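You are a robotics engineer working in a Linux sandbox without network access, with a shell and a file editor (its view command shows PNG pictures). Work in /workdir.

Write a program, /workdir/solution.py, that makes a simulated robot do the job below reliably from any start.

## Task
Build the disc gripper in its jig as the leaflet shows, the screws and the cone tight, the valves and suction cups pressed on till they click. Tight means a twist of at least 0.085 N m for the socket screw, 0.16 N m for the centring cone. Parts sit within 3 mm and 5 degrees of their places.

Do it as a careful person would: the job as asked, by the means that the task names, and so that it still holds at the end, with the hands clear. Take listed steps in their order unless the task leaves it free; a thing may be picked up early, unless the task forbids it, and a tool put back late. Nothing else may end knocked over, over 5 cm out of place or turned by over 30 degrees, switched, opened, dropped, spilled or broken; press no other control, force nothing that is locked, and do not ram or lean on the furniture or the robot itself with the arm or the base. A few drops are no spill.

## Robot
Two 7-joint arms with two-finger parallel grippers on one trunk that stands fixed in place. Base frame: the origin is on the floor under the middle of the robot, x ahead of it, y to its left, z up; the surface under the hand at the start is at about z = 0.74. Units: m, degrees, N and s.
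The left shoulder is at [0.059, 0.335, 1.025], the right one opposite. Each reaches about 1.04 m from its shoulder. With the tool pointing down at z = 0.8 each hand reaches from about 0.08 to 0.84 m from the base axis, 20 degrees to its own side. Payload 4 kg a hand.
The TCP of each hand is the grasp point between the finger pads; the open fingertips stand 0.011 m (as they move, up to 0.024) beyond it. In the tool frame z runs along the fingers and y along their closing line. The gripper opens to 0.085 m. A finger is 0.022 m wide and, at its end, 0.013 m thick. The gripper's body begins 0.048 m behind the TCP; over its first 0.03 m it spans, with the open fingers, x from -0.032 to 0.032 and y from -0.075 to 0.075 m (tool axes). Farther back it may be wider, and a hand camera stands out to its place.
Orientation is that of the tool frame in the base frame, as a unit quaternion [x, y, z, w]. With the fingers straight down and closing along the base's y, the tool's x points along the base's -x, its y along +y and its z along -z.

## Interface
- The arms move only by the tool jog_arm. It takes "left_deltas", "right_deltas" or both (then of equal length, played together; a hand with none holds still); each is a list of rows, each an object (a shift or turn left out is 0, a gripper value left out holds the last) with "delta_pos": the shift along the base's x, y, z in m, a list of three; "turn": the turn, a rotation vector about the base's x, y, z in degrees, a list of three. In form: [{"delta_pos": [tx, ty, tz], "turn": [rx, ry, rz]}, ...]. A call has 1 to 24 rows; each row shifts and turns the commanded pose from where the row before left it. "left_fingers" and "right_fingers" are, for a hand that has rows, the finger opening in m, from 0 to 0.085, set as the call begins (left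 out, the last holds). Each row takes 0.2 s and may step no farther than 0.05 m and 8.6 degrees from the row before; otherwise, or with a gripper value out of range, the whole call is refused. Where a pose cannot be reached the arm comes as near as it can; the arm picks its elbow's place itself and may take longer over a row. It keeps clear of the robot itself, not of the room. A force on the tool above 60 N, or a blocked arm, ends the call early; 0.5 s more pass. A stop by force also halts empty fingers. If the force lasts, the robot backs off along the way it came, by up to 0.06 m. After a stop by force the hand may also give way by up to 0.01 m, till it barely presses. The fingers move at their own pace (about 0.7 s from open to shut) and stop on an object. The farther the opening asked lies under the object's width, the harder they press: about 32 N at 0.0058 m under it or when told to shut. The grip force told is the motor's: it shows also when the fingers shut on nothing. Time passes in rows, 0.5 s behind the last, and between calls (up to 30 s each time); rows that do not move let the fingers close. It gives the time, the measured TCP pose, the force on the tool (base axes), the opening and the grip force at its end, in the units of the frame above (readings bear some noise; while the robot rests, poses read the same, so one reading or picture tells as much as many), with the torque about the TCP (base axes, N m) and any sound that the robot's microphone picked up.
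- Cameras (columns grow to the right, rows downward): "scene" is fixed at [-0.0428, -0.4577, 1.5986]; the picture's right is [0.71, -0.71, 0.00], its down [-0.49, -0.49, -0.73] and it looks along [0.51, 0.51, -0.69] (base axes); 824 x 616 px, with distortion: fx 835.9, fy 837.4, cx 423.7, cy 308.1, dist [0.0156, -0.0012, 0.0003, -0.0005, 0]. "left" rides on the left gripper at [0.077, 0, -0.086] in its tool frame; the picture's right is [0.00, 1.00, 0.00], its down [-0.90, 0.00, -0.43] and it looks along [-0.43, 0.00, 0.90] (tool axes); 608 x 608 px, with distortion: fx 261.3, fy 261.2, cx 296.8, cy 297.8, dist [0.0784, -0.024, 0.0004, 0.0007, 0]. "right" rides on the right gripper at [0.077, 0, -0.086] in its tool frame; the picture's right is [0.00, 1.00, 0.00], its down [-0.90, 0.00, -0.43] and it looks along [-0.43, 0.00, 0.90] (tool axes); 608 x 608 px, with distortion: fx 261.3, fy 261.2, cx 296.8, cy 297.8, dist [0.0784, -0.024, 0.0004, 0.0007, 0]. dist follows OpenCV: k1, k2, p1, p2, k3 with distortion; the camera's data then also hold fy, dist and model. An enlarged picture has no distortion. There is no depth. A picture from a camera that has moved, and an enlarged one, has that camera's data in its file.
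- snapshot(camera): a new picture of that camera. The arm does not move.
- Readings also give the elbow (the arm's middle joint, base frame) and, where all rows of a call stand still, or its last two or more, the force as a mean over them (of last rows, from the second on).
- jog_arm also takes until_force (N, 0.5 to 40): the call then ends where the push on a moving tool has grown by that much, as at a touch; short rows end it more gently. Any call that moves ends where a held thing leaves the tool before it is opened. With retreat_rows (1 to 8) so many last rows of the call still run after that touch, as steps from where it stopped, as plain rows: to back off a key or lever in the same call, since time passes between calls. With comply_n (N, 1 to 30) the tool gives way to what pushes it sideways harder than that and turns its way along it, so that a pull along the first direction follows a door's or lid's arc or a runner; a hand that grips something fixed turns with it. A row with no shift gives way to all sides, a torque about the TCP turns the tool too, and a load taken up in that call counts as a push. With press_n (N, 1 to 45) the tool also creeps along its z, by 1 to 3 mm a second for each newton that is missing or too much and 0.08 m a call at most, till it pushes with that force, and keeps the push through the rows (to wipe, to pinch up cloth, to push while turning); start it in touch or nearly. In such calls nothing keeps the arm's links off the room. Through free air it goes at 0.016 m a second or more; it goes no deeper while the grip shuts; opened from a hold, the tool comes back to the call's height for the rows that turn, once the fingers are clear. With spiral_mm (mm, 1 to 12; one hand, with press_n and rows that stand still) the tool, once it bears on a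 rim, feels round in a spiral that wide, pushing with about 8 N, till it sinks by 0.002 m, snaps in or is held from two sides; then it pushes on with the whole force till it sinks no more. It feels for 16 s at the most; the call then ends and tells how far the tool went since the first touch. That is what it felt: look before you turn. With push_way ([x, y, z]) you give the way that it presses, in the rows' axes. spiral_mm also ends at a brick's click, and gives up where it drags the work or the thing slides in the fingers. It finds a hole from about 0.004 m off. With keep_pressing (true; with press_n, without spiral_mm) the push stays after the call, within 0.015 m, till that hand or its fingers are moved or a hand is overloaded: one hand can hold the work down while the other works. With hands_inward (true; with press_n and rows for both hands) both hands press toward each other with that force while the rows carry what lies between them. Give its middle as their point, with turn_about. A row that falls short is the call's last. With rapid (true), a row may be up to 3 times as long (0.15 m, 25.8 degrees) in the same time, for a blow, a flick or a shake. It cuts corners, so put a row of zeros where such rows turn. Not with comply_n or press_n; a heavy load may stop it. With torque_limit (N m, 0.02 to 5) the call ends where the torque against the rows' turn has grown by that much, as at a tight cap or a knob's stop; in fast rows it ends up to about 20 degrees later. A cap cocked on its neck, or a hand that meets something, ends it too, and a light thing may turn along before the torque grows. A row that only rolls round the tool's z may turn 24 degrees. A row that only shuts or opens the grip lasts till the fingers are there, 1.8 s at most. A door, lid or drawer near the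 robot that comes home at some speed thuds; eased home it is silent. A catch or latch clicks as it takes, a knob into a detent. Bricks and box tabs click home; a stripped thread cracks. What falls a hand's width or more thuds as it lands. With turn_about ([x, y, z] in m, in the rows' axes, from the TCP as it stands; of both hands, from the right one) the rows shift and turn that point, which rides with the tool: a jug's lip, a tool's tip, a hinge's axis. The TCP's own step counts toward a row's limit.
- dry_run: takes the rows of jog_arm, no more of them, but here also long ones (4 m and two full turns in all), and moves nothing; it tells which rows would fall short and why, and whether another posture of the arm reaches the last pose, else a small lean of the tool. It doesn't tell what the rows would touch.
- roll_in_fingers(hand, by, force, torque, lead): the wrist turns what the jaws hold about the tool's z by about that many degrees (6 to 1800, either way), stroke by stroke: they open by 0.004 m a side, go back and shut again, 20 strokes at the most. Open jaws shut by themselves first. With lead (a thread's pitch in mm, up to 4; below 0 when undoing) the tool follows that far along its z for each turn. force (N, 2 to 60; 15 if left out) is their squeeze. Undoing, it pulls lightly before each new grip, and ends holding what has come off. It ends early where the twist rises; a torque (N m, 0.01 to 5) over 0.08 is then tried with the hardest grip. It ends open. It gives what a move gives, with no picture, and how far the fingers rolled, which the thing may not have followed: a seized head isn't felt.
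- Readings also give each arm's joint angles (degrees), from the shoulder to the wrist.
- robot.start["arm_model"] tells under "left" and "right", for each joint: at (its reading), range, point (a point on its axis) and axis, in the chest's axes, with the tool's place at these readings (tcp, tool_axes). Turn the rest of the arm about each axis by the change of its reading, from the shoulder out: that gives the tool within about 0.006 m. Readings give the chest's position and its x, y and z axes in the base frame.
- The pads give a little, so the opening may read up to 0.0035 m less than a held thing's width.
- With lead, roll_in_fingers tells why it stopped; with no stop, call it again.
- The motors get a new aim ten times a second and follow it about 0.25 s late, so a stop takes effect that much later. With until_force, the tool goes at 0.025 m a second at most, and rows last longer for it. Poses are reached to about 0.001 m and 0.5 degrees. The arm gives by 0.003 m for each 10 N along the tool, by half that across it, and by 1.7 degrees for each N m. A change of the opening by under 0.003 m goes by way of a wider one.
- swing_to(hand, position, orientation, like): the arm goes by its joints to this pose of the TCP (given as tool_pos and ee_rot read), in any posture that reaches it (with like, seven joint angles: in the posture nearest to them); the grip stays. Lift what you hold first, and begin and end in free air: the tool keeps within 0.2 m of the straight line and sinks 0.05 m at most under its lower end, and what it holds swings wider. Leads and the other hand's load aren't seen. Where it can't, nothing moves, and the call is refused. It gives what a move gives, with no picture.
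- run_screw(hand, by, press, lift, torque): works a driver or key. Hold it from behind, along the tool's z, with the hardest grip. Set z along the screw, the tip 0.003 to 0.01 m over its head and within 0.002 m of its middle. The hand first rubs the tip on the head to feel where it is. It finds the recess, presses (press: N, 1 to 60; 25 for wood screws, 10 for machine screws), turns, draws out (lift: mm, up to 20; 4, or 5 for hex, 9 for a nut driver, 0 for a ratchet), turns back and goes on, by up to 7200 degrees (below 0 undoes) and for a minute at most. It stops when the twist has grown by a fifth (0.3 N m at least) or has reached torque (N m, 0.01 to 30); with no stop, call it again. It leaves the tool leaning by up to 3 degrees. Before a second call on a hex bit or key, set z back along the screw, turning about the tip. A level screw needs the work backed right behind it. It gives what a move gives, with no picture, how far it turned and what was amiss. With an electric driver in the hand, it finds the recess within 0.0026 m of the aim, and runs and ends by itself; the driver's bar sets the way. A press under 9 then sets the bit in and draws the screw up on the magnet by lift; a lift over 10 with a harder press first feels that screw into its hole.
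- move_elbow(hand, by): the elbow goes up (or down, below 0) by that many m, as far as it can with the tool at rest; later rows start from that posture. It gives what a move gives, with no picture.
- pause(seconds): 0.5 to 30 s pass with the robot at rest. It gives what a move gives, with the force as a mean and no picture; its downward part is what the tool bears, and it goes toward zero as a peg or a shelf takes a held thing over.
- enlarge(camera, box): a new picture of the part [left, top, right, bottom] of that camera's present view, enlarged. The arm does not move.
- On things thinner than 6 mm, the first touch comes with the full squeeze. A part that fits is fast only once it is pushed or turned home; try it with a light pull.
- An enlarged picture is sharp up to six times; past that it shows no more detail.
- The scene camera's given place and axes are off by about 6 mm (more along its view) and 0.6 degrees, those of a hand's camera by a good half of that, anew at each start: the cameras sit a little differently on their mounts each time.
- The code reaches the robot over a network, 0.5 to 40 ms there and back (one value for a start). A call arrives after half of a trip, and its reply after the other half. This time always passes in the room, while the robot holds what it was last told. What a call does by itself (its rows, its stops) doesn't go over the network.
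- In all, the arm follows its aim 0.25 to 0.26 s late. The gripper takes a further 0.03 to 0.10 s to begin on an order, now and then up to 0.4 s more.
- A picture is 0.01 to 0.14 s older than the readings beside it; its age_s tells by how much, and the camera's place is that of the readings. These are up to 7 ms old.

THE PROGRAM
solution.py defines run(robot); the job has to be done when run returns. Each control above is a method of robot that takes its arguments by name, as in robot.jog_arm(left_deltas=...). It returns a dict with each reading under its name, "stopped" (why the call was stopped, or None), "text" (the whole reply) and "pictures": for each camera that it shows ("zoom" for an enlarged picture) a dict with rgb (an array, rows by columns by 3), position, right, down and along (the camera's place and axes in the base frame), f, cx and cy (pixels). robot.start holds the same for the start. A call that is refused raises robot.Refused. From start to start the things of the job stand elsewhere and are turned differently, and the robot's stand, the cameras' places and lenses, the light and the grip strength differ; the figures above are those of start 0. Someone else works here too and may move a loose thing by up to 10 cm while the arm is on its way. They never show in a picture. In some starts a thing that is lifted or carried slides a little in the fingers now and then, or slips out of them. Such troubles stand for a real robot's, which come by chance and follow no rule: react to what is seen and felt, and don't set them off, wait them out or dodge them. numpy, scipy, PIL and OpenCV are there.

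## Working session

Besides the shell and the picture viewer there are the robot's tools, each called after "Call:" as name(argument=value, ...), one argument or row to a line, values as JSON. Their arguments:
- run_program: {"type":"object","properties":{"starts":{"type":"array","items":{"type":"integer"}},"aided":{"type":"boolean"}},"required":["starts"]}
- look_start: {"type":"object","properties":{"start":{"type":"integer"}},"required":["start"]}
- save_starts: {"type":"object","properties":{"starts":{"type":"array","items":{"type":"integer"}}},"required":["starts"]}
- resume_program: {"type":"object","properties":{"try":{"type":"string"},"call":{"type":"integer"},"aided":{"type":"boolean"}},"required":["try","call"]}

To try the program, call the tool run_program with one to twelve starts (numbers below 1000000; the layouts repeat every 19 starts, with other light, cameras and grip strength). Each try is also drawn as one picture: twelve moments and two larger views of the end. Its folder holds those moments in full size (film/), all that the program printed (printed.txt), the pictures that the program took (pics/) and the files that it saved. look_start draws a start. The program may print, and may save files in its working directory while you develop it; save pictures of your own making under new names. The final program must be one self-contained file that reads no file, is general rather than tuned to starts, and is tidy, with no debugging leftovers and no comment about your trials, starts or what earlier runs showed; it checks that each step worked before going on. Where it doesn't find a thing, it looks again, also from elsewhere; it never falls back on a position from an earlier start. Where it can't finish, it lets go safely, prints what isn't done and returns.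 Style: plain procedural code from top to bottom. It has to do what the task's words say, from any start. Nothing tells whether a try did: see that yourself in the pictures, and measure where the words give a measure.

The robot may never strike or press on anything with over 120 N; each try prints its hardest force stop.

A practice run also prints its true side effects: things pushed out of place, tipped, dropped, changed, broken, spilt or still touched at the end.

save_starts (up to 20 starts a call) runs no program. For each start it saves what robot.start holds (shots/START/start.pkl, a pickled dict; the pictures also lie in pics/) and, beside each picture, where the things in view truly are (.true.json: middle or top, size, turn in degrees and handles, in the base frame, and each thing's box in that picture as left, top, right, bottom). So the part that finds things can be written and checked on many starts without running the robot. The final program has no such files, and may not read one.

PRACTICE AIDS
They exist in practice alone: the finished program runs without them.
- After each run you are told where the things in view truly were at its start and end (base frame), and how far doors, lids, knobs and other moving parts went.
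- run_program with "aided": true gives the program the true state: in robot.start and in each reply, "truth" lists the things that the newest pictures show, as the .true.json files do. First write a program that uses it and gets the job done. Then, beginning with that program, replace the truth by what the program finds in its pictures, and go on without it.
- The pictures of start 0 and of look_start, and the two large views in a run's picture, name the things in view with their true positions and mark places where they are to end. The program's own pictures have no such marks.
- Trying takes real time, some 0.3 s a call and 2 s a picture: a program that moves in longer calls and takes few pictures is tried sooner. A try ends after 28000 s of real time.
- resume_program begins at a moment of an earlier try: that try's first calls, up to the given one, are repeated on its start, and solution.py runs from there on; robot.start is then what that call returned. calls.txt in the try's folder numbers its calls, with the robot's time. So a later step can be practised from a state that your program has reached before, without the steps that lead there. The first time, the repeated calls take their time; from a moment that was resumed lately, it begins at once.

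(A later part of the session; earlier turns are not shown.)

View /workdir/runs/046_start137/film.png

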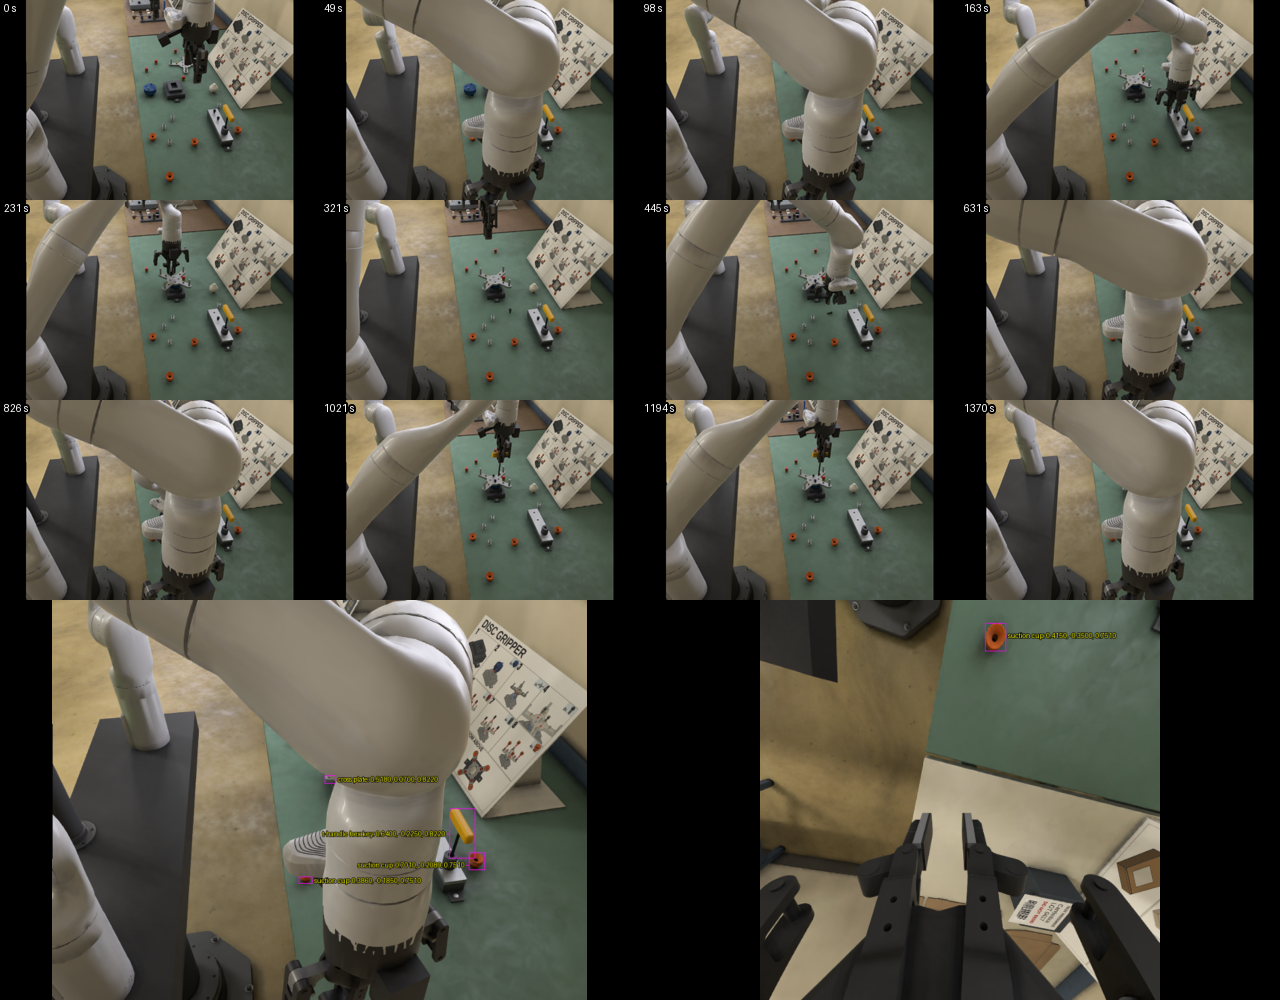

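View /workdir/runs/046_start138/film.png

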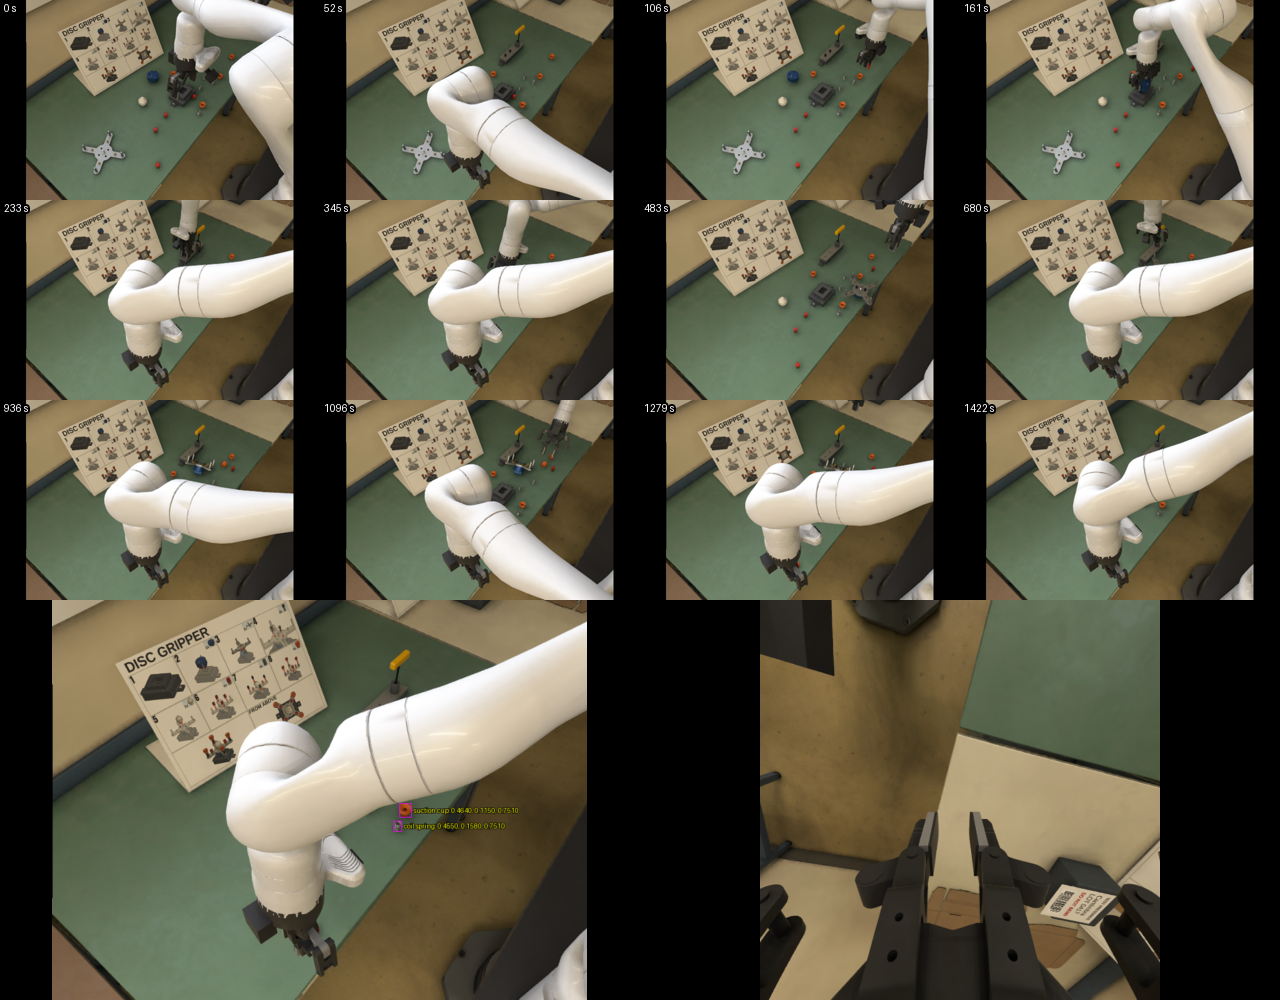

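```bash
cd /workdir && wc -l p_*.py && sed -n 1,420p p_job.py
```

```text
   223 p_arm.py
    75 p_draw.py
   233 p_fit.py
    86 p_head.py
   804 p_job.py
    75 p_parts.py
   165 p_plan.py
   490 p_scan.py
  2151 total


# ---------------------------------------------------------------- choosing a grip

def open_width(width, margin=0.013):
    return min(width + margin, 0.083)


def strain(hand, *poses):
    """How far the arm is stretched or folded beyond what it does with ease."""
    return sum(max(0, stretch(hand, pose) - 0.67, 0.42 - stretch(hand, pose)) for pose in poses)


def grasps(kind, pose, lean):
    """Tool poses in which a hand may hold a part for setting it in, leaning about its closing line."""
    pinch = [0, 0, kind.hold - 0.014 + (0.0015 if lean else 0)]
    first, step = {"plate": (0, 90), "key": (90, 180)}.get(kind.name, (0, 15))
    return [pose @ tool_pose(pinch, yaw) @ pose_of(turn=rotation([0, lean, 0])) @ pose_of([0, 0, -0.014])
            for yaw in range(first, 360, step)]


def choices(job, part, poses, width, points):
    """The hands and grasps that reach the part, see it on the way there, and have room among the points.

    left is the tilt in which the part can then be left.
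    After a mishap their worth varies a little, so that the next attempt differs.
    """
    for grasp in poses:
        hover = backed_off(grasp)
        hands = [hand for hand in job.hands if within_reach(hand, grasp, hover)]
        if not hands or not in_sight(points, hover, middle_of(part)):
            continue
        room = clearance(points, grasp, open_width(width))
        if room > LEAST_ROOM and lean_of(grasp) < 175:
            way = [backed_off(grasp, HOVER / 2)] + [shifted(hover, UP * rise) for rise in (0, 0.03, 0.06)]
            room = min(room, *(clearance(points, pose, open_width(width)) for pose in way))
        for hand in hands if room > LEAST_ROOM else ():
            worth = (min(room, 0.003) + 0.2 * min(room, 0.012) - 0.03 * strain(hand, grasp)
                     + 0.0004 * min(job.mishaps, 10) * job.dice.random())
            yield SimpleNamespace(part=part, hand=hand, grasp=grasp, width=width, room=room, worth=worth, left=0)


def viewpoint(kind, release):
    """Where the hand stops on its way to the release, to see both its part and the seat."""
    height = max(kind.gap, 0.055) if kind.back else kind.gap
    return shifted(release, UP * height - unit(release[:3, 0] * [1, 1, 0]) * kind.back)


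def releases(hand, kind, grip, target, points, step):
    """The tool poses in which the hand can set its part on the target, with the room that each leaves; best first."""
    options = []
    points = apart_from(points, kind, target)
    for yaw in range(0, 360, step):
        pose = target @ upright([0, 0, 0], yaw) @ inverse(grip)
        if within_reach(hand, pose, viewpoint(kind, pose)):
            room = clearance(points, pose, open_width(kind.width, 0.008))
            options.append((min(room, 0.004) + 0.1 * min(room, 0.015) - 0.01 * strain(hand, pose)
                            - 3e-6 * abs(abs(wrist_roll(hand, pose)) - 100), room, pose))
    return [option[1:] for option in sorted(options, key=lambda option: -option[0])]


def best_release(hand, kind, grip, target, points):
    return (releases(hand, kind, grip, target, points, kind.repeat or 15) or [(-np.inf, None)])[0]


def plan(job, parts, targets, leans):
    """The choice that leaves the most room for taking a part and for setting it on a target, with the least lean."""
    options = []
    ends = obstacles(job, *parts)
    for lean in leans:
        for part in (part for part in parts if is_standing(part) or part.kind.name == "plate"):
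            kind, known = part.kind, {}
            for choice in choices(job, part, grasps(kind, part.pose, lean), kind.width, surroundings(job, part)):
                hand = choice.hand
                if kind.repeat or hand.side not in known:
                    known[hand.side] = [best_release(hand, kind, inverse(choice.grasp) @ part.pose, target, ends)
                                        for target in targets]
                room, release = max(known[hand.side], key=lambda option: option[0])
                if release is not None:
                    choice.room = min(choice.room, room)
                    choice.worth += (min(room, 0.003) + 0.1 * min(room, 0.012) - 0.03 * strain(hand, release)
                                     - 1e-4 * abs(lean)
                                     - 3e-6 * abs(tool_yaw(hand, release) - tool_yaw(hand, choice.grasp)))
                    options.append(choice)
        if any(option.room > 0.002 for option in options):
            break
    return max(options, key=lambda option: option.worth, default=None)


def ways_to_rest(kind, grip):
    """The poses, over the origin, in which a leaning hand can set down a part that it holds so; most upright first."""
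    leans = np.arange(-37, 54)
    turns = DOWN @ rotation(np.outer(leans, [0, 1, 0])) @ grip[:3, :3]
    tilts = np.degrees(np.arccos(np.clip(turns[:, 2, 2], -1, 1)))
    nearest = [(rest, np.argmin(np.abs(tilts - rest) + 0.1 * np.abs(leans))) for rest in kind.rests]
    ways = [turns[index] if rest else np.eye(3) for rest, index in nearest if abs(tilts[index] - rest) < 4.5]
    return [resting(kind, np.zeros(3), turn) for turn in ways + [DOWN @ grip[:3, :3]]]


def holds_of(part, band, held, turn):
    """Tool poses with this turn whose pads lie well on the band, and touch no floor here or when setting down.

    Gives for each the pose, the part's width, how deep the band lies in the pads, and the tilt that it can be left in.
    """
    kind = part.kind
    band = transform(part.pose, np.linspace(*band, 9))
    across = (transform(part.pose, held) - band[4]) @ turn[:, 1]
    width, tip = np.ptp(across), fingertip(np.ptp(across))
    offsets = np.array(list(product(range(-12, 13), [-(across.min() + across.max()) / 2 / MM], range(25)))) * MM
    x, _, z = np.moveaxis(offsets[:, None] + (band - band[4]) @ turn, -1, 0)
    depths = np.clip(np.minimum(0.011 - np.abs(x), tip - z), 0, 0.003).mean(1)
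    places = band[4] - offsets @ turn.T
    corners = places[:, None] + np.array([(-0.011, 0, tip), (0.011, 0, tip)]) @ turn.T
    rest = ways_to_rest(kind, pose_of(turn=turn.T) @ part.pose)[0]
    heights = np.minimum(corners[..., 2] - part.level, transform(rest @ inverse(part.pose), corners)[..., 2])
    depths[heights.min(1) < 0.0008] = -1
    best = {np.argmax(depths - 0.1 * np.abs(offsets[:, 0] - aside) - 0.02 * np.abs(offsets[:, 2] - tip + 0.01))
            for aside in (0, -0.007, 0.007)}
    return [(pose_of(places[index], turn), width, depths[index] - 0.1 * abs(offsets[index, 0]), lean_of(rest))
            for index in best if depths[index] > 0.001 and width < 0.075]


def ways_to_hold(part):
    """The ways to take a fallen part, the surest first.

    Each has the ends of a band on the part, the height from which on it lies between the pads, tool yaws and leans.
    """
    kind, slope = part.kind, abs(lean_of(part.pose) - 90)
    band = np.outer(kind.band, UP)
    if kind.name == "key":
        yaws = yaw_of(part.pose) + np.array([0, 180])
        wings = [[(0, side * y, KEY_LENGTH) for y in (0.018, 0.032)] for side in (-1, 1)]
        return [(band, 0.054, yaws, STEEP_LEANS)] + [(wing, 0.0975, yaws + 90, (0, 15, -15)) for wing in wings]
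    heading = 0 if slope > 80 else np.degrees(np.arctan2(part.pose[1, 2], part.pose[0, 2]))
    step = 15 if slope > 80 else 90 if slope < 10 and kind.radius < 0.015 else 180
    return [(band, 0, heading + np.arange(0, 360, step), STEEP_LEANS),
            (band, 0, heading + np.arange(0, 360, 15), range(-40, 60, 8)),
            ([band[1] - UP * 0.004, band[1]], 0, heading + np.arange(0, 360, 15), STEEP_LEANS)]


def hold_by_stud(job, plate):
    """The choice by which the plate can be taken by the stud in its middle, if there is one."""
    body = plate.kind.points[np.linalg.norm(plate.kind.points[:, :2], axis=1) > 0.005]
    points = np.vstack([surroundings(job, plate), transform(plate.pose, body)])
    poses = [plate.pose @ tool_pose(UP * 0.035, yaw) for yaw in range(0, 360, 15)]
    return max(choices(job, plate, poses, 0.0069, points), key=lambda option: option.worth, default=None)


def best_hold(job, part):
    """The choice by which a part in any pose can be taken away and left most nearly upright, if there is one."""
    kind, options = part.kind, []
    if kind.name == "plate":
        return hold_by_stud(job, part)
    for band, lowest, yaws, leans in ways_to_hold(part):
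        held = kind.points[:, 2] >= lowest
        points = np.vstack([surroundings(job, part), transform(part.pose, kind.points[~held])])
        for yaw, lean in product(yaws, leans):
            turn = rotation([0, 0, yaw]) @ DOWN @ rotation([0, lean, 0])
            for grasp, width, depth, left in holds_of(part, band, kind.points[held], turn):
                for choice in choices(job, part, [grasp], width, points):
                    homeless = (kind.name == "key" and left < 2
                                and way_home(job, choice.hand, part, inverse(grasp) @ part.pose) is None)
                    choice.left = 90 if homeless else left
                    choice.worth += depth - 1e-4 * choice.left - 2e-5 * abs(lean)
                    options.append(choice)
        if options:
            return max(options, key=lambda option: option.worth)


def key_home(job):
    return named(job, "rack")[0].pose @ KEY_HOME


def way_home(job, hand, key, grip):
    """The tool pose, if there is one, in which a hand with this grip on the key stands it in its tube."""
    options = releases(hand, key.kind, grip, key_home(job), obstacles(job, key), 15)
    return options[0][1] if options and options[0][0] > 0.003 else None


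def plate_home(job):
    return levelled(named(job, "jig")[0].pose) @ upright(UP * 0.063)


def finished_work(job):
    """Points on the plate, the cone and the cups as they will stand over the jig."""
    placed = [("plate", (0, 0, 0)), ("cone", (0, 0, 8))] + [("cup", (*at, 30)) for at in POSTS]
    return np.vstack([transform(plate_home(job), KINDS[name].points + np.multiply(at, MM)) for name, at in placed])


def room_on_bench(job, part):
    """How far each cell of the bench lies from its edge and from the other things."""
    free = job.ground.copy()
    free[cells_of(np.vstack([obstacles(job, part), finished_work(job)]))] = False
    return ndimage.distance_transform_edt(free) * CELL


def free_spots(job, part):
    """Places on the bench that are well clear of other things; first those in easy reach and far from its edge."""
    room = room_on_bench(job, part)
    far = np.max([np.linalg.norm(BENCH[..., :2] - hand.shoulder[:2], axis=-1) for hand in job.hands], 0)
    worth = np.minimum(room, part.kind.radius + 0.07) - 0.3 * np.maximum(far - 0.62, 0) - 0.01 * far
    worth -= 0.15 * np.maximum(0.45 - BENCH[..., 0], 0)
    worth[room < part.kind.radius + 0.025] = -np.inf
    spots = []
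    while len(spots) < 30 and worth.max() > -np.inf:
        spots.append(upright(BENCH[np.unravel_index(worth.argmax(), worth.shape)]))
        worth[np.linalg.norm(BENCH - spots[-1][:3, 3], axis=-1) < 0.07] = -np.inf
    return spots


# ---------------------------------------------------------------- picking up and setting in

def reach_down(job, hand, part, grasp):
    """Brings the open fingers round the part. Close over a floor, they feel for it to get their height right."""
    gap = pad_height(grasp, hand.opening) - part.level
    move(job, hand, backed_off(grasp), rest=0)
    if move(job, hand, shifted(grasp, UP * max(0.004 - gap, 0)), until_force=6, rest=0):
        raise lost(job, part, "is in the way of the fingers")
    if gap < 0.013 and (is_standing(part) or part.kind.name != "plate"):
        touched = move(job, hand, shifted(grasp, -UP * (gap + 0.004)), step=0.001, until_force=3)
        felt = shifted(hand.pose, UP * gap)
        move(job, hand, felt if touched and felt[2, 3] - grasp[2, 3] < 0.0045 else grasp, rest=0)


def pick(job, choice):
    """Lifts the chosen part. A doubtful one is only looked at, as the choice may then be another."""
    hand, part, grasp = choice.hand, choice.part, choice.grasp
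    travel(job, hand, backed_off(grasp), open_width(choice.width))
    if part.doubtful:
        look_over(job, hand, part)
        part.doubtful = False
        return
    grip = inverse(grasp) @ part.pose
    if not measure(job, hand, part):
        raise lost(job, part, "is not where it was")
    reach_down(job, hand, part, levelled(part.pose) @ inverse(grip))
    if abs(set_fingers(job, hand, 0) - choice.width) > 0.004:
        set_fingers(job, hand, open_width(choice.width))
        raise lost(job, part, "is not between the fingers")
    hand.part, hand.grip, hand.width, part.racked = part, grip, choice.width, False
    lifted = shifted(hand.pose, UP * 0.004)
    move(job, hand, lifted, backed_off(lifted, HOVER - 0.004), step=0.012)


def line_up(job, hand, support, seats):
    """Brings the held part over one of the seats (poses in the support's frame), by what the camera shows of both.

    Gives that seat and the tool pose in which the part sits in it.
    """
    kind, points = hand.part.kind, obstacles(job)
    if kind.name == "key":
        see_handle(job, hand)
    options = [(*best_release(hand, kind, hand.grip, support.pose @ seat, points), seat) for seat in seats]
    _, release, seat = max(options, key=lambda option: option[0])
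    if release is None:
        raise Trouble(f"the {kind.name} cannot reach its place in this grip")
    seated = inverse(support.pose) @ release @ hand.grip
    travel(job, hand, viewpoint(kind, release))
    if not (see_key(job, hand) if kind.name == "key" else measure_grip(job, hand)):
        raise Trouble(f"the {kind.name} has shifted in the fingers")
    if not measure(job, hand, support):
        raise Trouble(f"the {support.kind.name} is not seen")
    release = support.pose @ seated @ inverse(hand.grip)
    move(job, hand, at_height(release, hand.pose[2, 3]), shifted(release, UP * kind.gap), step=0.015)
    if support.kind.name == "plate" and measure(job, hand, support, strict=True):
        release = support.pose @ seated @ inverse(hand.grip)
        move(job, hand, shifted(release, UP * kind.gap), rest=0)
    return seat, release


def peck(job, hand, release, spacing):
    """Lowers the held part at spots round the aim till it finds the opening. Gives the tool pose there, or None."""
    kind = hand.part.kind
    for offset in np.vstack([(0, 0), *(spokes(spacing * ring, 0, 6 * ring) for ring in (1, 2, 3))]):
        aim = shifted(release, np.r_[offset, 0])
        move(job, hand, shifted(aim, UP * min(kind.gap, 0.042)), step=0.005)
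        move(job, hand, aim, step=0.002, until_force=3)
        if hand.pose[2, 3] - aim[2, 3] < kind.entry:
            return aim
        move(job, hand, shifted(aim, UP * min(kind.gap, 0.042)), step=0.005, rest=0)


def lower(job, hand, release):
    """Lowers the held part into its seat, feeling round for the opening if it bears on the rim.

    A spring or a screw is not dragged over the rim, as it would swivel in the fingers.
    """
    kind = hand.part.kind
    if kind.name not in ("spring", "screw"):
        move(job, hand, shifted(release, -UP * 0.004), step=0.002, until_force=4 if kind.radius < 0.02 else 8)
    elif peck(job, hand, release, 0.26 * kind.radius) is None:
        raise Trouble(f"the {kind.name} finds no opening")
    if hand.pose[2, 3] - release[2, 3] > kind.home:
        move(job, hand, rest=3, press_n=8, spiral_mm=4, push_way=[0, 0, -1])
    miss = hand.pose[:3, 3] - release[:3, 3]
    if miss[2] > kind.entry or np.linalg.norm(miss[:2]) > 0.008:
        raise Trouble(f"the {kind.name} does not go in")


def let_go(job, hand, pose):
    """Leaves the held part in the pose and draws the hand back."""
    part, hand.part = hand.part, None
    part.pose = pose
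    set_fingers(job, hand, max(hand.opening, open_width(hand.width, 0.008)))
    move(job, hand, backed_off(hand.pose), step=0.015)
    return part


def check_seated(job, hand, part, support):
    """Makes sure that a part that was let go stands where it was put, if need be by a look from elsewhere."""
    place, slack, sightings = part.pose, {"key": 0.009, "screw": 0.003}.get(part.kind.name, 0.004), []
    for attempt in range(3):
        if attempt:
            yaw = tool_yaw(hand, hand.pose) - np.sign(wrist_roll(hand, hand.pose)) * 50
            travel(job, hand, drawn_in(hand, tool_pose(hand.pose[:3, 3] + UP * 0.015, yaw), np.inf))
            seat = inverse(support.pose) @ place
            measure(job, hand, support)
            part.pose = place = support.pose @ seat
        if measure(job, hand, part):
            if (np.abs(difference(part.pose, place)[:3]) < [slack, slack, 0.003]).all():
                return
            sightings.append(part.pose)
        part.pose = place
    if part.mounted:
        raise GiveUp(f"the {part.kind.name} is fast but not in its place")
    if sightings and not part.racked:
        part.pose = sightings[0]
        raise Trouble(f"the {part.kind.name} stands askew")
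    raise lost(job, part, "does not stand where it was put")


def put_key_back(job, hand):
    """Stands the held key in its tube. Tells whether the hand's grip allows that."""
    rack = named(job, "rack")[0]
    if hand.width == hand.part.kind.width:
        _, release = line_up(job, hand, rack, [KEY_HOME])
        lower(job, hand, release)
    else:
        release = way_home(job, hand, hand.part, hand.grip)
        if release is not None:
            travel(job, hand, shifted(release, UP * hand.part.kind.gap))
            release = peck(job, hand, release, 0.0028)
        if release is None:
            return False
    key = let_go(job, hand, levelled(release @ hand.grip, 10))
    key.racked, key.level = True, TABLE + RACK_TOP
    check_seated(job, hand, key, rack)
    return True


def release_on_bench(job, hand):
    """A tool pose that leaves the held part on a free spot: upright, or else so that the next grip can right it."""
    kind, fallback = hand.part.kind, None
    spots, points, free = free_spots(job, hand.part), obstacles(job), room_on_bench(job, hand.part) > 0.02
    for rest in ways_to_rest(kind, hand.grip):
        stands = lean_of(rest) < 2
        options = [] if stands and kind.name == "key" else (
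            release for spot in spots
            for room, release in releases(hand, kind, hand.grip @ inverse(rest), spot, points, 15)[::3]
            if room > 0.003 and free[cells_of(transform(release @ hand.grip, kind.points))].all())
        for _, release in zip(range(16), options):
            sequel = None if stands else best_hold(job, Thing(kind, release @ hand.grip))
            if stands or sequel and sequel.left < lean_of(rest) - 30:
                return release
            fallback = release if fallback is None else fallback
    if fallback is None:
        raise Trouble(f"there is no place to put the {kind.name} down")
    return fallback


def put_down(job, hand):
    """Leaves the key in its tube, or the held thing on a free spot, where it is then to be looked for."""
    if hand.part.kind.name == "key" and put_key_back(job, hand):
        return
    release = release_on_bench(job, hand)
    travel(job, hand, shifted(release, UP * 0.025))
    move(job, hand, shifted(release, -UP * 0.006), step=0.002, until_force=4)
    forget(job, let_go(job, hand, release @ hand.grip))


def shift_part(job, part):
    """Makes one move toward having the part stand on a free spot. If it is hemmed in, a neighbour goes first."""
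    for thing in [part] + neighbours(job, part, 0.05):
        choice = plan(job, [thing], free_spots(job, thing)[:3], LEANS)
        if choice is None or choice.room < 0.002:
            choice = max(filter(None, (choice, best_hold(job, thing))), key=lambda option: option.room, default=None)
        if choice:
            pick(job, choice)
            empty_hands(job)
            return look_again(job)
    raise lost(job, part, "lies where no hand can get at it")


def empty_hands(job):
    for hand in job.hands:
        if hand.part:
            put_down(job, hand)


def stands_badly(job, part):
    """Whether the part has fallen over, lies on the work, or stands where the finished work would shut it in."""
    if part.level > TABLE or not is_standing(part):
        return True
    kind, work = part.kind, finished_work(job)
    if kind.name in ("block", "plate") or np.linalg.norm(work - part.pose[:3, 3], axis=1).min() > 0.12:
        return False
    poses = [grasp for lean in LEANS for grasp in grasps(kind, part.pose, lean)]
    points = np.vstack([surroundings(job, part), work])
    return not any(choice.room > 0.002 for choice in choices(job, part, poses, kind.width, points))


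def tidy_up(job):
    for _ in range(20):
        part = next((thing for thing in job.things if is_loose(thing) and stands_badly(job, thing)), None)
        if part is None:
            return
        shift_part(job, part)
    raise GiveUp("a part cannot be stood up")
```

```bash
cd /workdir && sed -n 420,804p p_job.py
```

```text
def fetch(job, name, targets, leans=LEANS):
    """Gives a hand that holds a part of this kind in a grip that suits one of the targets.

    A part that no hand can take straight there is first put down where both reach it.
    """
    for _ in range(10):
        for hand in job.hands:
            if hand.part:
                return hand
        parts = [thing for thing in named(job, name) if not thing.mounted]
        choice = plan(job, parts, targets, leans)
        if choice:
            pick(job, choice)
        else:
            shift_part(job, parts[0])
            tidy_up(job)
    raise GiveUp(f"no hand can bring the {name} to its place")


# ---------------------------------------------------------------- the key

def tip_of(hand):
    return transform(hand.pose, hand.grip[:3, 3])


def hold_tip_at(hand, tip):
    """Notes where the key's tip is in the tool frame. The key swivels about the middle of its handle."""
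    axis = unit(np.array([0, 0, tip[2] - KEY_LENGTH]) - tip)
    hand.grip = pose_of(tip, rotation(np.degrees(np.cross(hand.grip[:3, 2], axis))) @ hand.grip[:3, :3])


def see_tip(hand, view, reach):
    """Corrects the place of the key's tip in the hand, across the fingers. Tells whether it was seen."""
    first = search(view, KEY_TIP, [hand.pose @ pose_of(hand.grip[:3, 3])], reach)
    seen, share = refine_from_round(view, KEY_TIP, first, 0.0013, [0.001, 0.001, 1e-5, 0.3, 0.3, 0.3])
    if share >= 0.6:
        hold_tip_at(hand, transform(inverse(hand.pose), seen[:3, 3]))
    return share >= 0.6


def see_key(job, hand):
    return see_handle(job, hand) | see_tip(hand, view_of(job, hand, tip_of(hand), 0.02), 0.008)


def key_at(hand, tip, yaw):
    """The tool pose that has the key upright with its tip at the point; at full stretch it leans inward."""
    turn = rotation([0, 0, yaw]) @ DOWN @ rotation(np.degrees(np.cross(hand.grip[:3, 2], -UP)))
    inward = unit(np.cross(UP, hand.shoulder - tip))
    for lean in np.arange(0, 8, 0.25):
        pose = pose_of(tip, rotation(inward * lean) @ turn) @ pose_of(-hand.grip[:3, 3])
        if stretch(hand, shifted(pose, UP * 0.01)) < ARM_LENGTH:
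            break
    return pose


def yaw_for(hand, point, roll):
    """The tool's yaw that has the wrist at this roll over the point."""
    return roll + bearing(hand, point) + 160 * hand.sign


def gauge_key(job, hand, plate, screw):
    """Sets the key's tip lightly on a bare place of the plate beside the screw, to learn where it is in the hand.

    Tells whether the key sits well enough to work with.
    """
    see_handle(job, hand)
    if hand.grip[2, 3] > 0.115 or abs(hand.grip[0, 3]) > 0.012:
        return False
    outward = unit(transform(inverse(plate.pose), screw.pose[:3, 3]) * [1, 1, 0])
    place = rotation([0, 0, 45]) @ outward * 0.029 + UP * 0.008
    yaw = yaw_for(hand, plate.pose[:3, 3], 120)
    travel(job, hand, key_at(hand, transform(plate.pose, place) + UP * 0.035, yaw))
    if not measure(job, hand, plate):
        raise Trouble("the plate is not seen")
    if not see_tip(hand, view_of(job, hand, tip_of(hand), 0.025), 0.015):
        return False
    move(job, hand, key_at(hand, transform(plate.pose, place) + UP * 0.02, yaw), step=0.006, rest=0)
    if not move(job, hand, key_at(hand, transform(plate.pose, place) - UP * 0.012, yaw), step=0.002, until_force=4):
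        raise Trouble("the key's tip touches nothing")
    measure(job, hand, plate)
    sight = tip_of(hand) - transform(hand.pose, hand.mount[:3, 3])
    tip = tip_of(hand) + sight * (transform(plate.pose, place)[2] - tip_of(hand)[2]) / sight[2]
    hold_tip_at(hand, transform(inverse(hand.pose), tip))
    move(job, hand, key_at(hand, tip + UP * 0.02, yaw), step=0.01, rest=0)
    return True


def head_of(screw):
    return transform(screw.pose, [0, 0, 0.0219])


def recess_yaw(view, head):
    """The direction of a corner of the recess, from how far its dark reaches out on the side facing the camera."""
    sight = head - view["pose"][:3, 3]
    angles = np.arctan2(sight[1], sight[0]) + np.radians(np.arange(-90, 90, 2))
    rays = np.stack([np.cos(angles), np.sin(angles), 0 * angles], 1)
    dark = -log_brightness(view, head + MM * (rays[:, None] * np.linspace(2.4, 3.1, 8)[:, None] - 0.5 * UP)).mean(1)
    dark -= ndimage.uniform_filter1d(dark, 30)
    return np.degrees(np.angle((dark * np.hanning(len(dark)) * np.exp(6j * angles)).sum())) / 6


def see_head(view, screw):
    """Corrects the screw's place and turn from a picture of its head."""
    pose = search(view, SCREW_HEAD, [screw.pose], 0.004)
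    pose, _ = refine_from_round(view, SCREW_HEAD, pose, 0.0007, [0.001, 0.001, 1e-5, 0.01, 0.01, 0.01])
    pose = upright(pose[:3, 3], recess_yaw(view, transform(pose, [0, 0, 0.0219])))
    pose, share = refine_from_round(view, SCREW_HEAD + HEXAGON, pose, 0.0003, [0.001, 0.001, 1e-5, 0.01, 0.01, 1])
    if share < 0.4:
        raise Trouble("the screw's head is not seen")
    screw.pose = upright(pose[:3, 3], recess_yaw(view, transform(pose, [0, 0, 0.0219])))


def aim_key(job, hand, screw):
    """Looks at key and recess. Gives the tool's yaw in which they are alike, with the wrist wound back."""
    first = yaw_for(hand, head_of(screw), 130)
    for _ in range(3):
        yaw = first + wrap(yaw_of(screw.pose) + 30 - first, 60)
        move(job, hand, key_at(hand, head_of(screw) + UP * 0.004, yaw) @ pose_of([-0.008, 0, 0]), step=0.01, rest=2)
        touches = job.reply[hand.side + "_force"][2] > 3
        view, before = view_of(job, hand, head_of(screw), 0.02), tip_of(hand)
        if touches or not see_tip(hand, view, 0.006) or np.linalg.norm(tip_of(hand) - before) > 0.0015:
            raise Trouble("the key has shifted in the fingers")
        see_head(view, screw)
        twist = wrap(yaw_of(screw.pose) + 30 - yaw, 60)
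        if abs(twist) < 12:
            break
    return yaw + twist


def engage(job, hand, screw):
    """Puts the key's tip into the screw's recess. How hard it then bears tells whether it went in."""
    for _ in range(5):
        yaw = aim_key(job, hand, screw)
        move(job, hand, key_at(hand, head_of(screw) + UP * 0.003, yaw), step=0.004)
        move(job, hand, shifted(hand.pose, -UP * (0.003 + RECESS + 2 * GIVE)), step=0.0015, rest=4)
        push = job.reply[hand.side + "_force"][2]
        if push < 6:
            screw.pose = shifted(screw.pose, UP * (push - 2) * GIVE / 2)
            return
        rise = max(0, (push - 2) * GIVE - RECESS)
        screw.pose = shifted(screw.pose, UP * rise)
        move(job, hand, shifted(hand.pose, UP * (0.009 + rise)), step=0.003, rest=0)
    raise Trouble("the key finds no recess")


def turn_key(job, hand, angle, **options):
    """Turns the key about its shaft and follows the thread. Tells whether the twist has stopped it."""
    tip, axis = tip_of(hand), (hand.pose @ hand.grip)[:3, 2]
    poses = [pose_of(tip + axis * LEAD * turn / 360, rotation(axis * turn)) @ pose_of(-tip) @ hand.pose
             for turn in np.linspace(0, angle, int(abs(angle) / 7.5) + 2)[1:]]
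    return move(job, hand, *poses, **options)


def pull_up(job, hand):
    """Turns the key on by small steps. Tells whether the screw has come tight."""
    for _ in range(14):
        if wrist_roll(hand, hand.pose) > -165:
            turn_key(job, hand, -2.5, rest=3)
            if job.reply[hand.side + "_wrist_torque"][2] >= SCREW_TORQUE:
                return True
    return False


def draw_out(job, hand, play):
    """Turns the key back by its play and lifts it. If the work's weight hangs on it, it is rocked and lifted again."""
    for angle in (play, 2, -4, 5, -6, 3):
        turn_key(job, hand, angle, rest=0)
        move(job, hand, shifted(hand.pose, UP * 0.01), step=0.003, rest=3)
        if job.reply[hand.side + "_force"][2] > -2.7:
            return
        move(job, hand, shifted(hand.pose, -UP * 0.01), step=0.002, rest=0)
    let_go(job, hand, hand.pose @ hand.grip)
    raise GiveUp("the key sticks in a screw")


# ---------------------------------------------------------------- the steps of the leaflet

def set_in(job, name, support, seats, fasten=None, leans=LEANS):
    """Sets one part of this kind into one of the seats, which is then taken off the list."""
    job.seats = [Thing(KINDS[name], support.pose @ seat, support.pose[2, 3] + max(seat[2, 3], 0.008)) for seat in seats]
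    hand = fetch(job, name, [thing.pose for thing in job.seats], leans)
    seat, release = line_up(job, hand, support, seats)
    job.clicked = False
    lower(job, hand, release)
    if fasten:
        fasten(job, hand)
    part = let_go(job, hand, release @ hand.grip)
    part.mounted, part.level = bool(fasten), job.seats[0].level
    if fasten is not press_home:
        check_seated(job, hand, part, support)
    part.mounted, job.seats = True, []
    seats[:] = [other for other in seats if other is not seat]


def press_home(job, hand):
    """Presses the held part down till it clicks. Where it binds, the hand yields sideways, stirs and presses harder."""
    lowest = hand.pose[2, 3] - 0.016
    for force, stir in ((12, 0), (18, 0.0012), (25, 0.0012), (32, 0.0012)):
        if not job.clicked and hand.pose[2, 3] > lowest:
            eased = shifted(hand.pose, np.multiply(job.reply[hand.side + "_force"], [1, 1, 0]) * GIVE / 2)
            ring = [shifted(eased, np.r_[offset, 0]) for offset in spokes(stir, 0, 6)]
            move(job, hand, *ring, eased, rest=6, press_n=force, push_way=[0, 0, -1])
    if not job.clicked:
        raise Trouble(f"the {hand.part.kind.name} does not click home")


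def spin_tight(job, hand):
    """Screws the held cone down with the fingers."""
    for _ in range(6):
        reply = command(job, hand, "roll_in_fingers", hand=hand.side, by=1800, force=15, torque=CONE_TORQUE, lead=1.0)
        if "torque" in (reply["stopped"] or ""):
            return
    let_go(job, hand, hand.pose @ hand.grip)
    raise GiveUp("the cone does not come tight")


def tighten(job, plate, screw):
    """Drives the screw down with the key, stroke by stroke, till it is tight."""
    hand = fetch(job, "key", [key_home(job)], (0,))
    if not gauge_key(job, hand, plate, screw):
        put_down(job, hand)
        raise Trouble("the key needs a fresh grip")
    for _ in range(14):
        engage(job, hand, screw)
        start = wrist_roll(hand, hand.pose)
        tight = turn_key(job, hand, -150 - start, torque_limit=0.1) and pull_up(job, hand)
        turned = wrist_roll(hand, hand.pose) - start
        screw.turns -= turned / 360
        screw.pose = screw.pose @ upright(UP * LEAD * turned / 360, turned)
        screw.pose = at_height(screw.pose, max(screw.pose[2, 3], plate.pose[2, 3] - 0.0085))
        draw_out(job, hand, 7 if tight else 4)
        if tight:
            if screw.turns < 3:
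                raise Trouble("a screw sticks before its head is down")
            return
    raise Trouble("the screw does not come tight")


def return_key(job):
    """Has the key end in its tube, with its handle turned as it was found."""
    empty_hands(job)
    if abs(wrap(yaw_of(named(job, "key")[0].pose) - yaw_of(key_home(job)), 180)) > 15:
        put_down(job, fetch(job, "key", [key_home(job)], (0,)))


def pose_over(job, plate, name, place):
    """The hand, and its pose, that has the most room to hold a part of this kind at a place on the plate (mm)."""
    kind, target = KINDS[name], plate.pose @ upright(np.r_[place, 8] * MM)
    grip = inverse(tool_pose(UP * kind.hold, 0))
    options = [(min(room, 0.01) - 0.03 * strain(hand, pose) + 0.0004 * job.mishaps * job.dice.random(), hand, pose)
               for hand in job.hands for room, pose in releases(hand, kind, grip, target, obstacles(job), 15)]
    if not options:
        raise Trouble("no hand reaches the work")
    return max(options, key=lambda option: option[0])[1:]


def see_tilt(job, plate):
    """Looks down at the work. Gives the pose of its plate, which may be tipped over the rim of the block."""
    hand, pose = pose_over(job, plate, "cone", (0, 0))
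    travel(job, hand, viewpoint(KINDS["cone"], shifted(pose, UP * 0.015)), 0)
    view, outline = view_of(job, hand, plate.pose[:3, 3], 0.1), PLATE[:1]
    rims = np.c_[spokes(28, 0, 16), np.full(16, -20)] * MM
    tipped = [[plate.pose @ pose_of(rim, rotation(unit(np.cross(UP, rim)) * angle)) @ pose_of(-rim) for rim in rims]
              for angle in range(4, 17, 3)]
    pose, share = max((refine(view, outline, search(view, outline, guesses, 0.004), [0.002] * 3 + [2] * 3)
                       for guesses in [[plate.pose]] + tipped), key=lambda fit: fit[1])
    if share < plate.kind.match:
        raise Trouble("the plate is not seen")
    return pose


def level_work(job):
    """A press on a cup can leave the work wedged aslant in its jig. A push on the highest valve then sets it back."""
    plate = named(job, "plate")[0]
    plate.pose = upright(plate_home(job)[:3, 3], yaw_of(plate.pose))
    lift_clear(job)
    for force in (8, 14, 20):
        seen = see_tilt(job, plate)
        if lean_of(seen) < 3:
            return
        hand, pose = pose_over(job, plate, "valve", 0.9 * max(NIPPLES, key=lambda at: seen[2, :2] @ at))
        travel(job, hand, shifted(pose, UP * 0.08), 0)
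        move(job, hand, shifted(pose, UP * 0.012), step=0.003, until_force=force)
        move(job, hand, shifted(pose, UP * 0.08), step=0.015)
    raise Trouble("the work stands aslant in its jig")


def lift_clear(job):
    for hand in job.hands:
        if hand.pose[2, 3] < 0.95:
            move(job, hand, backed_off(hand.pose, 0.02), drawn_in(hand, backed_off(hand.pose), np.inf), step=0.012)


def recover(job):
    """Gets the hands clear and, unless the work with the key just goes on, has every loose part found and standing."""
    lift_clear(job)
    key_ready = any(hand.part in named(job, "key") and hand.width == hand.part.kind.width for hand in job.hands)
    if missing(job) or not key_ready:
        empty_hands(job)
        look_again(job)
        tidy_up(job)
        if any(seat.kind.name == "cup" for seat in job.seats):
            level_work(job)


def insist(job, step, *arguments):
    """Runs a step. After a mishap it recovers and runs the step again."""
    for job.mishaps in range(20):
        try:
            if job.mishaps:
                recover(job)
            return step(job, *arguments)
        except Trouble as trouble:
            print(f"Trying again, as {trouble}.")
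    raise GiveUp("a step keeps failing")


def fill(job, name, support, places, height, fasten=None, leans=LEANS):
    seats = [upright(np.r_[place, height] * MM) for place in places]
    while seats:
        insist(job, set_in, name, named(job, support)[0], seats, fasten, leans)
        if name == "cup":
            insist(job, level_work)


def get_ready(job):
    for hand in job.hands:
        move(job, hand, parked(hand), fingers=0.03)
        calibrate(job, hand)
    survey(job)


def mount_block(job):
    insist(job, set_in, "block", named(job, "jig")[0], [upright(UP * 0.025, 90)])


def mount_screws(job):
    block, plate = named(job, "block")[0], named(job, "plate")[0]
    threads = transform(inverse(plate.pose) @ block.pose, [(-0.019, 0, 0), (0.019, 0, 0)])[:, :2] / MM
    holes = [min(spokes(19), key=lambda at: np.linalg.norm(at - thread)) for thread in threads]
    fill(job, "screw", "plate", holes, -1.7)
    for screw in named(job, "screw"):
        insist(job, tighten, plate, screw)
    insist(job, return_key)


def stand_down(job):
    """Puts down whatever a hand still holds, and parks both hands."""
    for hand in job.hands:
        for _ in range(3):
            try:
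                lift_clear(job)
                if hand.part:
                    put_down(job, hand)
                travel(job, hand, parked(hand))
                break
            except Trouble as trouble:
                print(f"While clearing the hands, {trouble}.")


STEPS = [
    ("find the parts", lambda job: insist(job, get_ready)),
    ("make room round the jig", lambda job: insist(job, tidy_up)),
    ("set the block into the jig", mount_block),
    ("set the plate on the block", lambda job: fill(job, "plate", "block", [(0, 0)], 38)),
    ("screw the plate down and put the key back", mount_screws),
    ("screw the cone on", lambda job: fill(job, "cone", "plate", [(0, 0)], 8, spin_tight, (0,))),
    ("press the valves on", lambda job: fill(job, "valve", "plate", NIPPLES, 8, press_home)),
    ("set the springs on the posts", lambda job: fill(job, "spring", "plate", POSTS, 8)),
    ("press the cups on", lambda job: fill(job, "cup", "plate", POSTS, 30, press_home))]


def run(robot):
    job = SimpleNamespace(robot=robot, reply=robot.start, things=[], seats=[], duds=[], wall=np.zeros((0, 3)),
                          clicked=False, mishaps=0, dice=np.random.default_rng(0),
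                          ground=np.zeros(BENCH.shape[:2], bool), last_seen=np.array([0.55, 0, TABLE]),
                          hands=[new_hand(robot.start, side) for side in ("left", "right")])
    for done, (_, step) in enumerate(STEPS):
        try:
            step(job)
        except GiveUp as reason:
            print(f"Stopped, as {reason}. Still to do: " + "; ".join(what for what, _ in STEPS[done:]) + ".")
            break
    stand_down(job)
```

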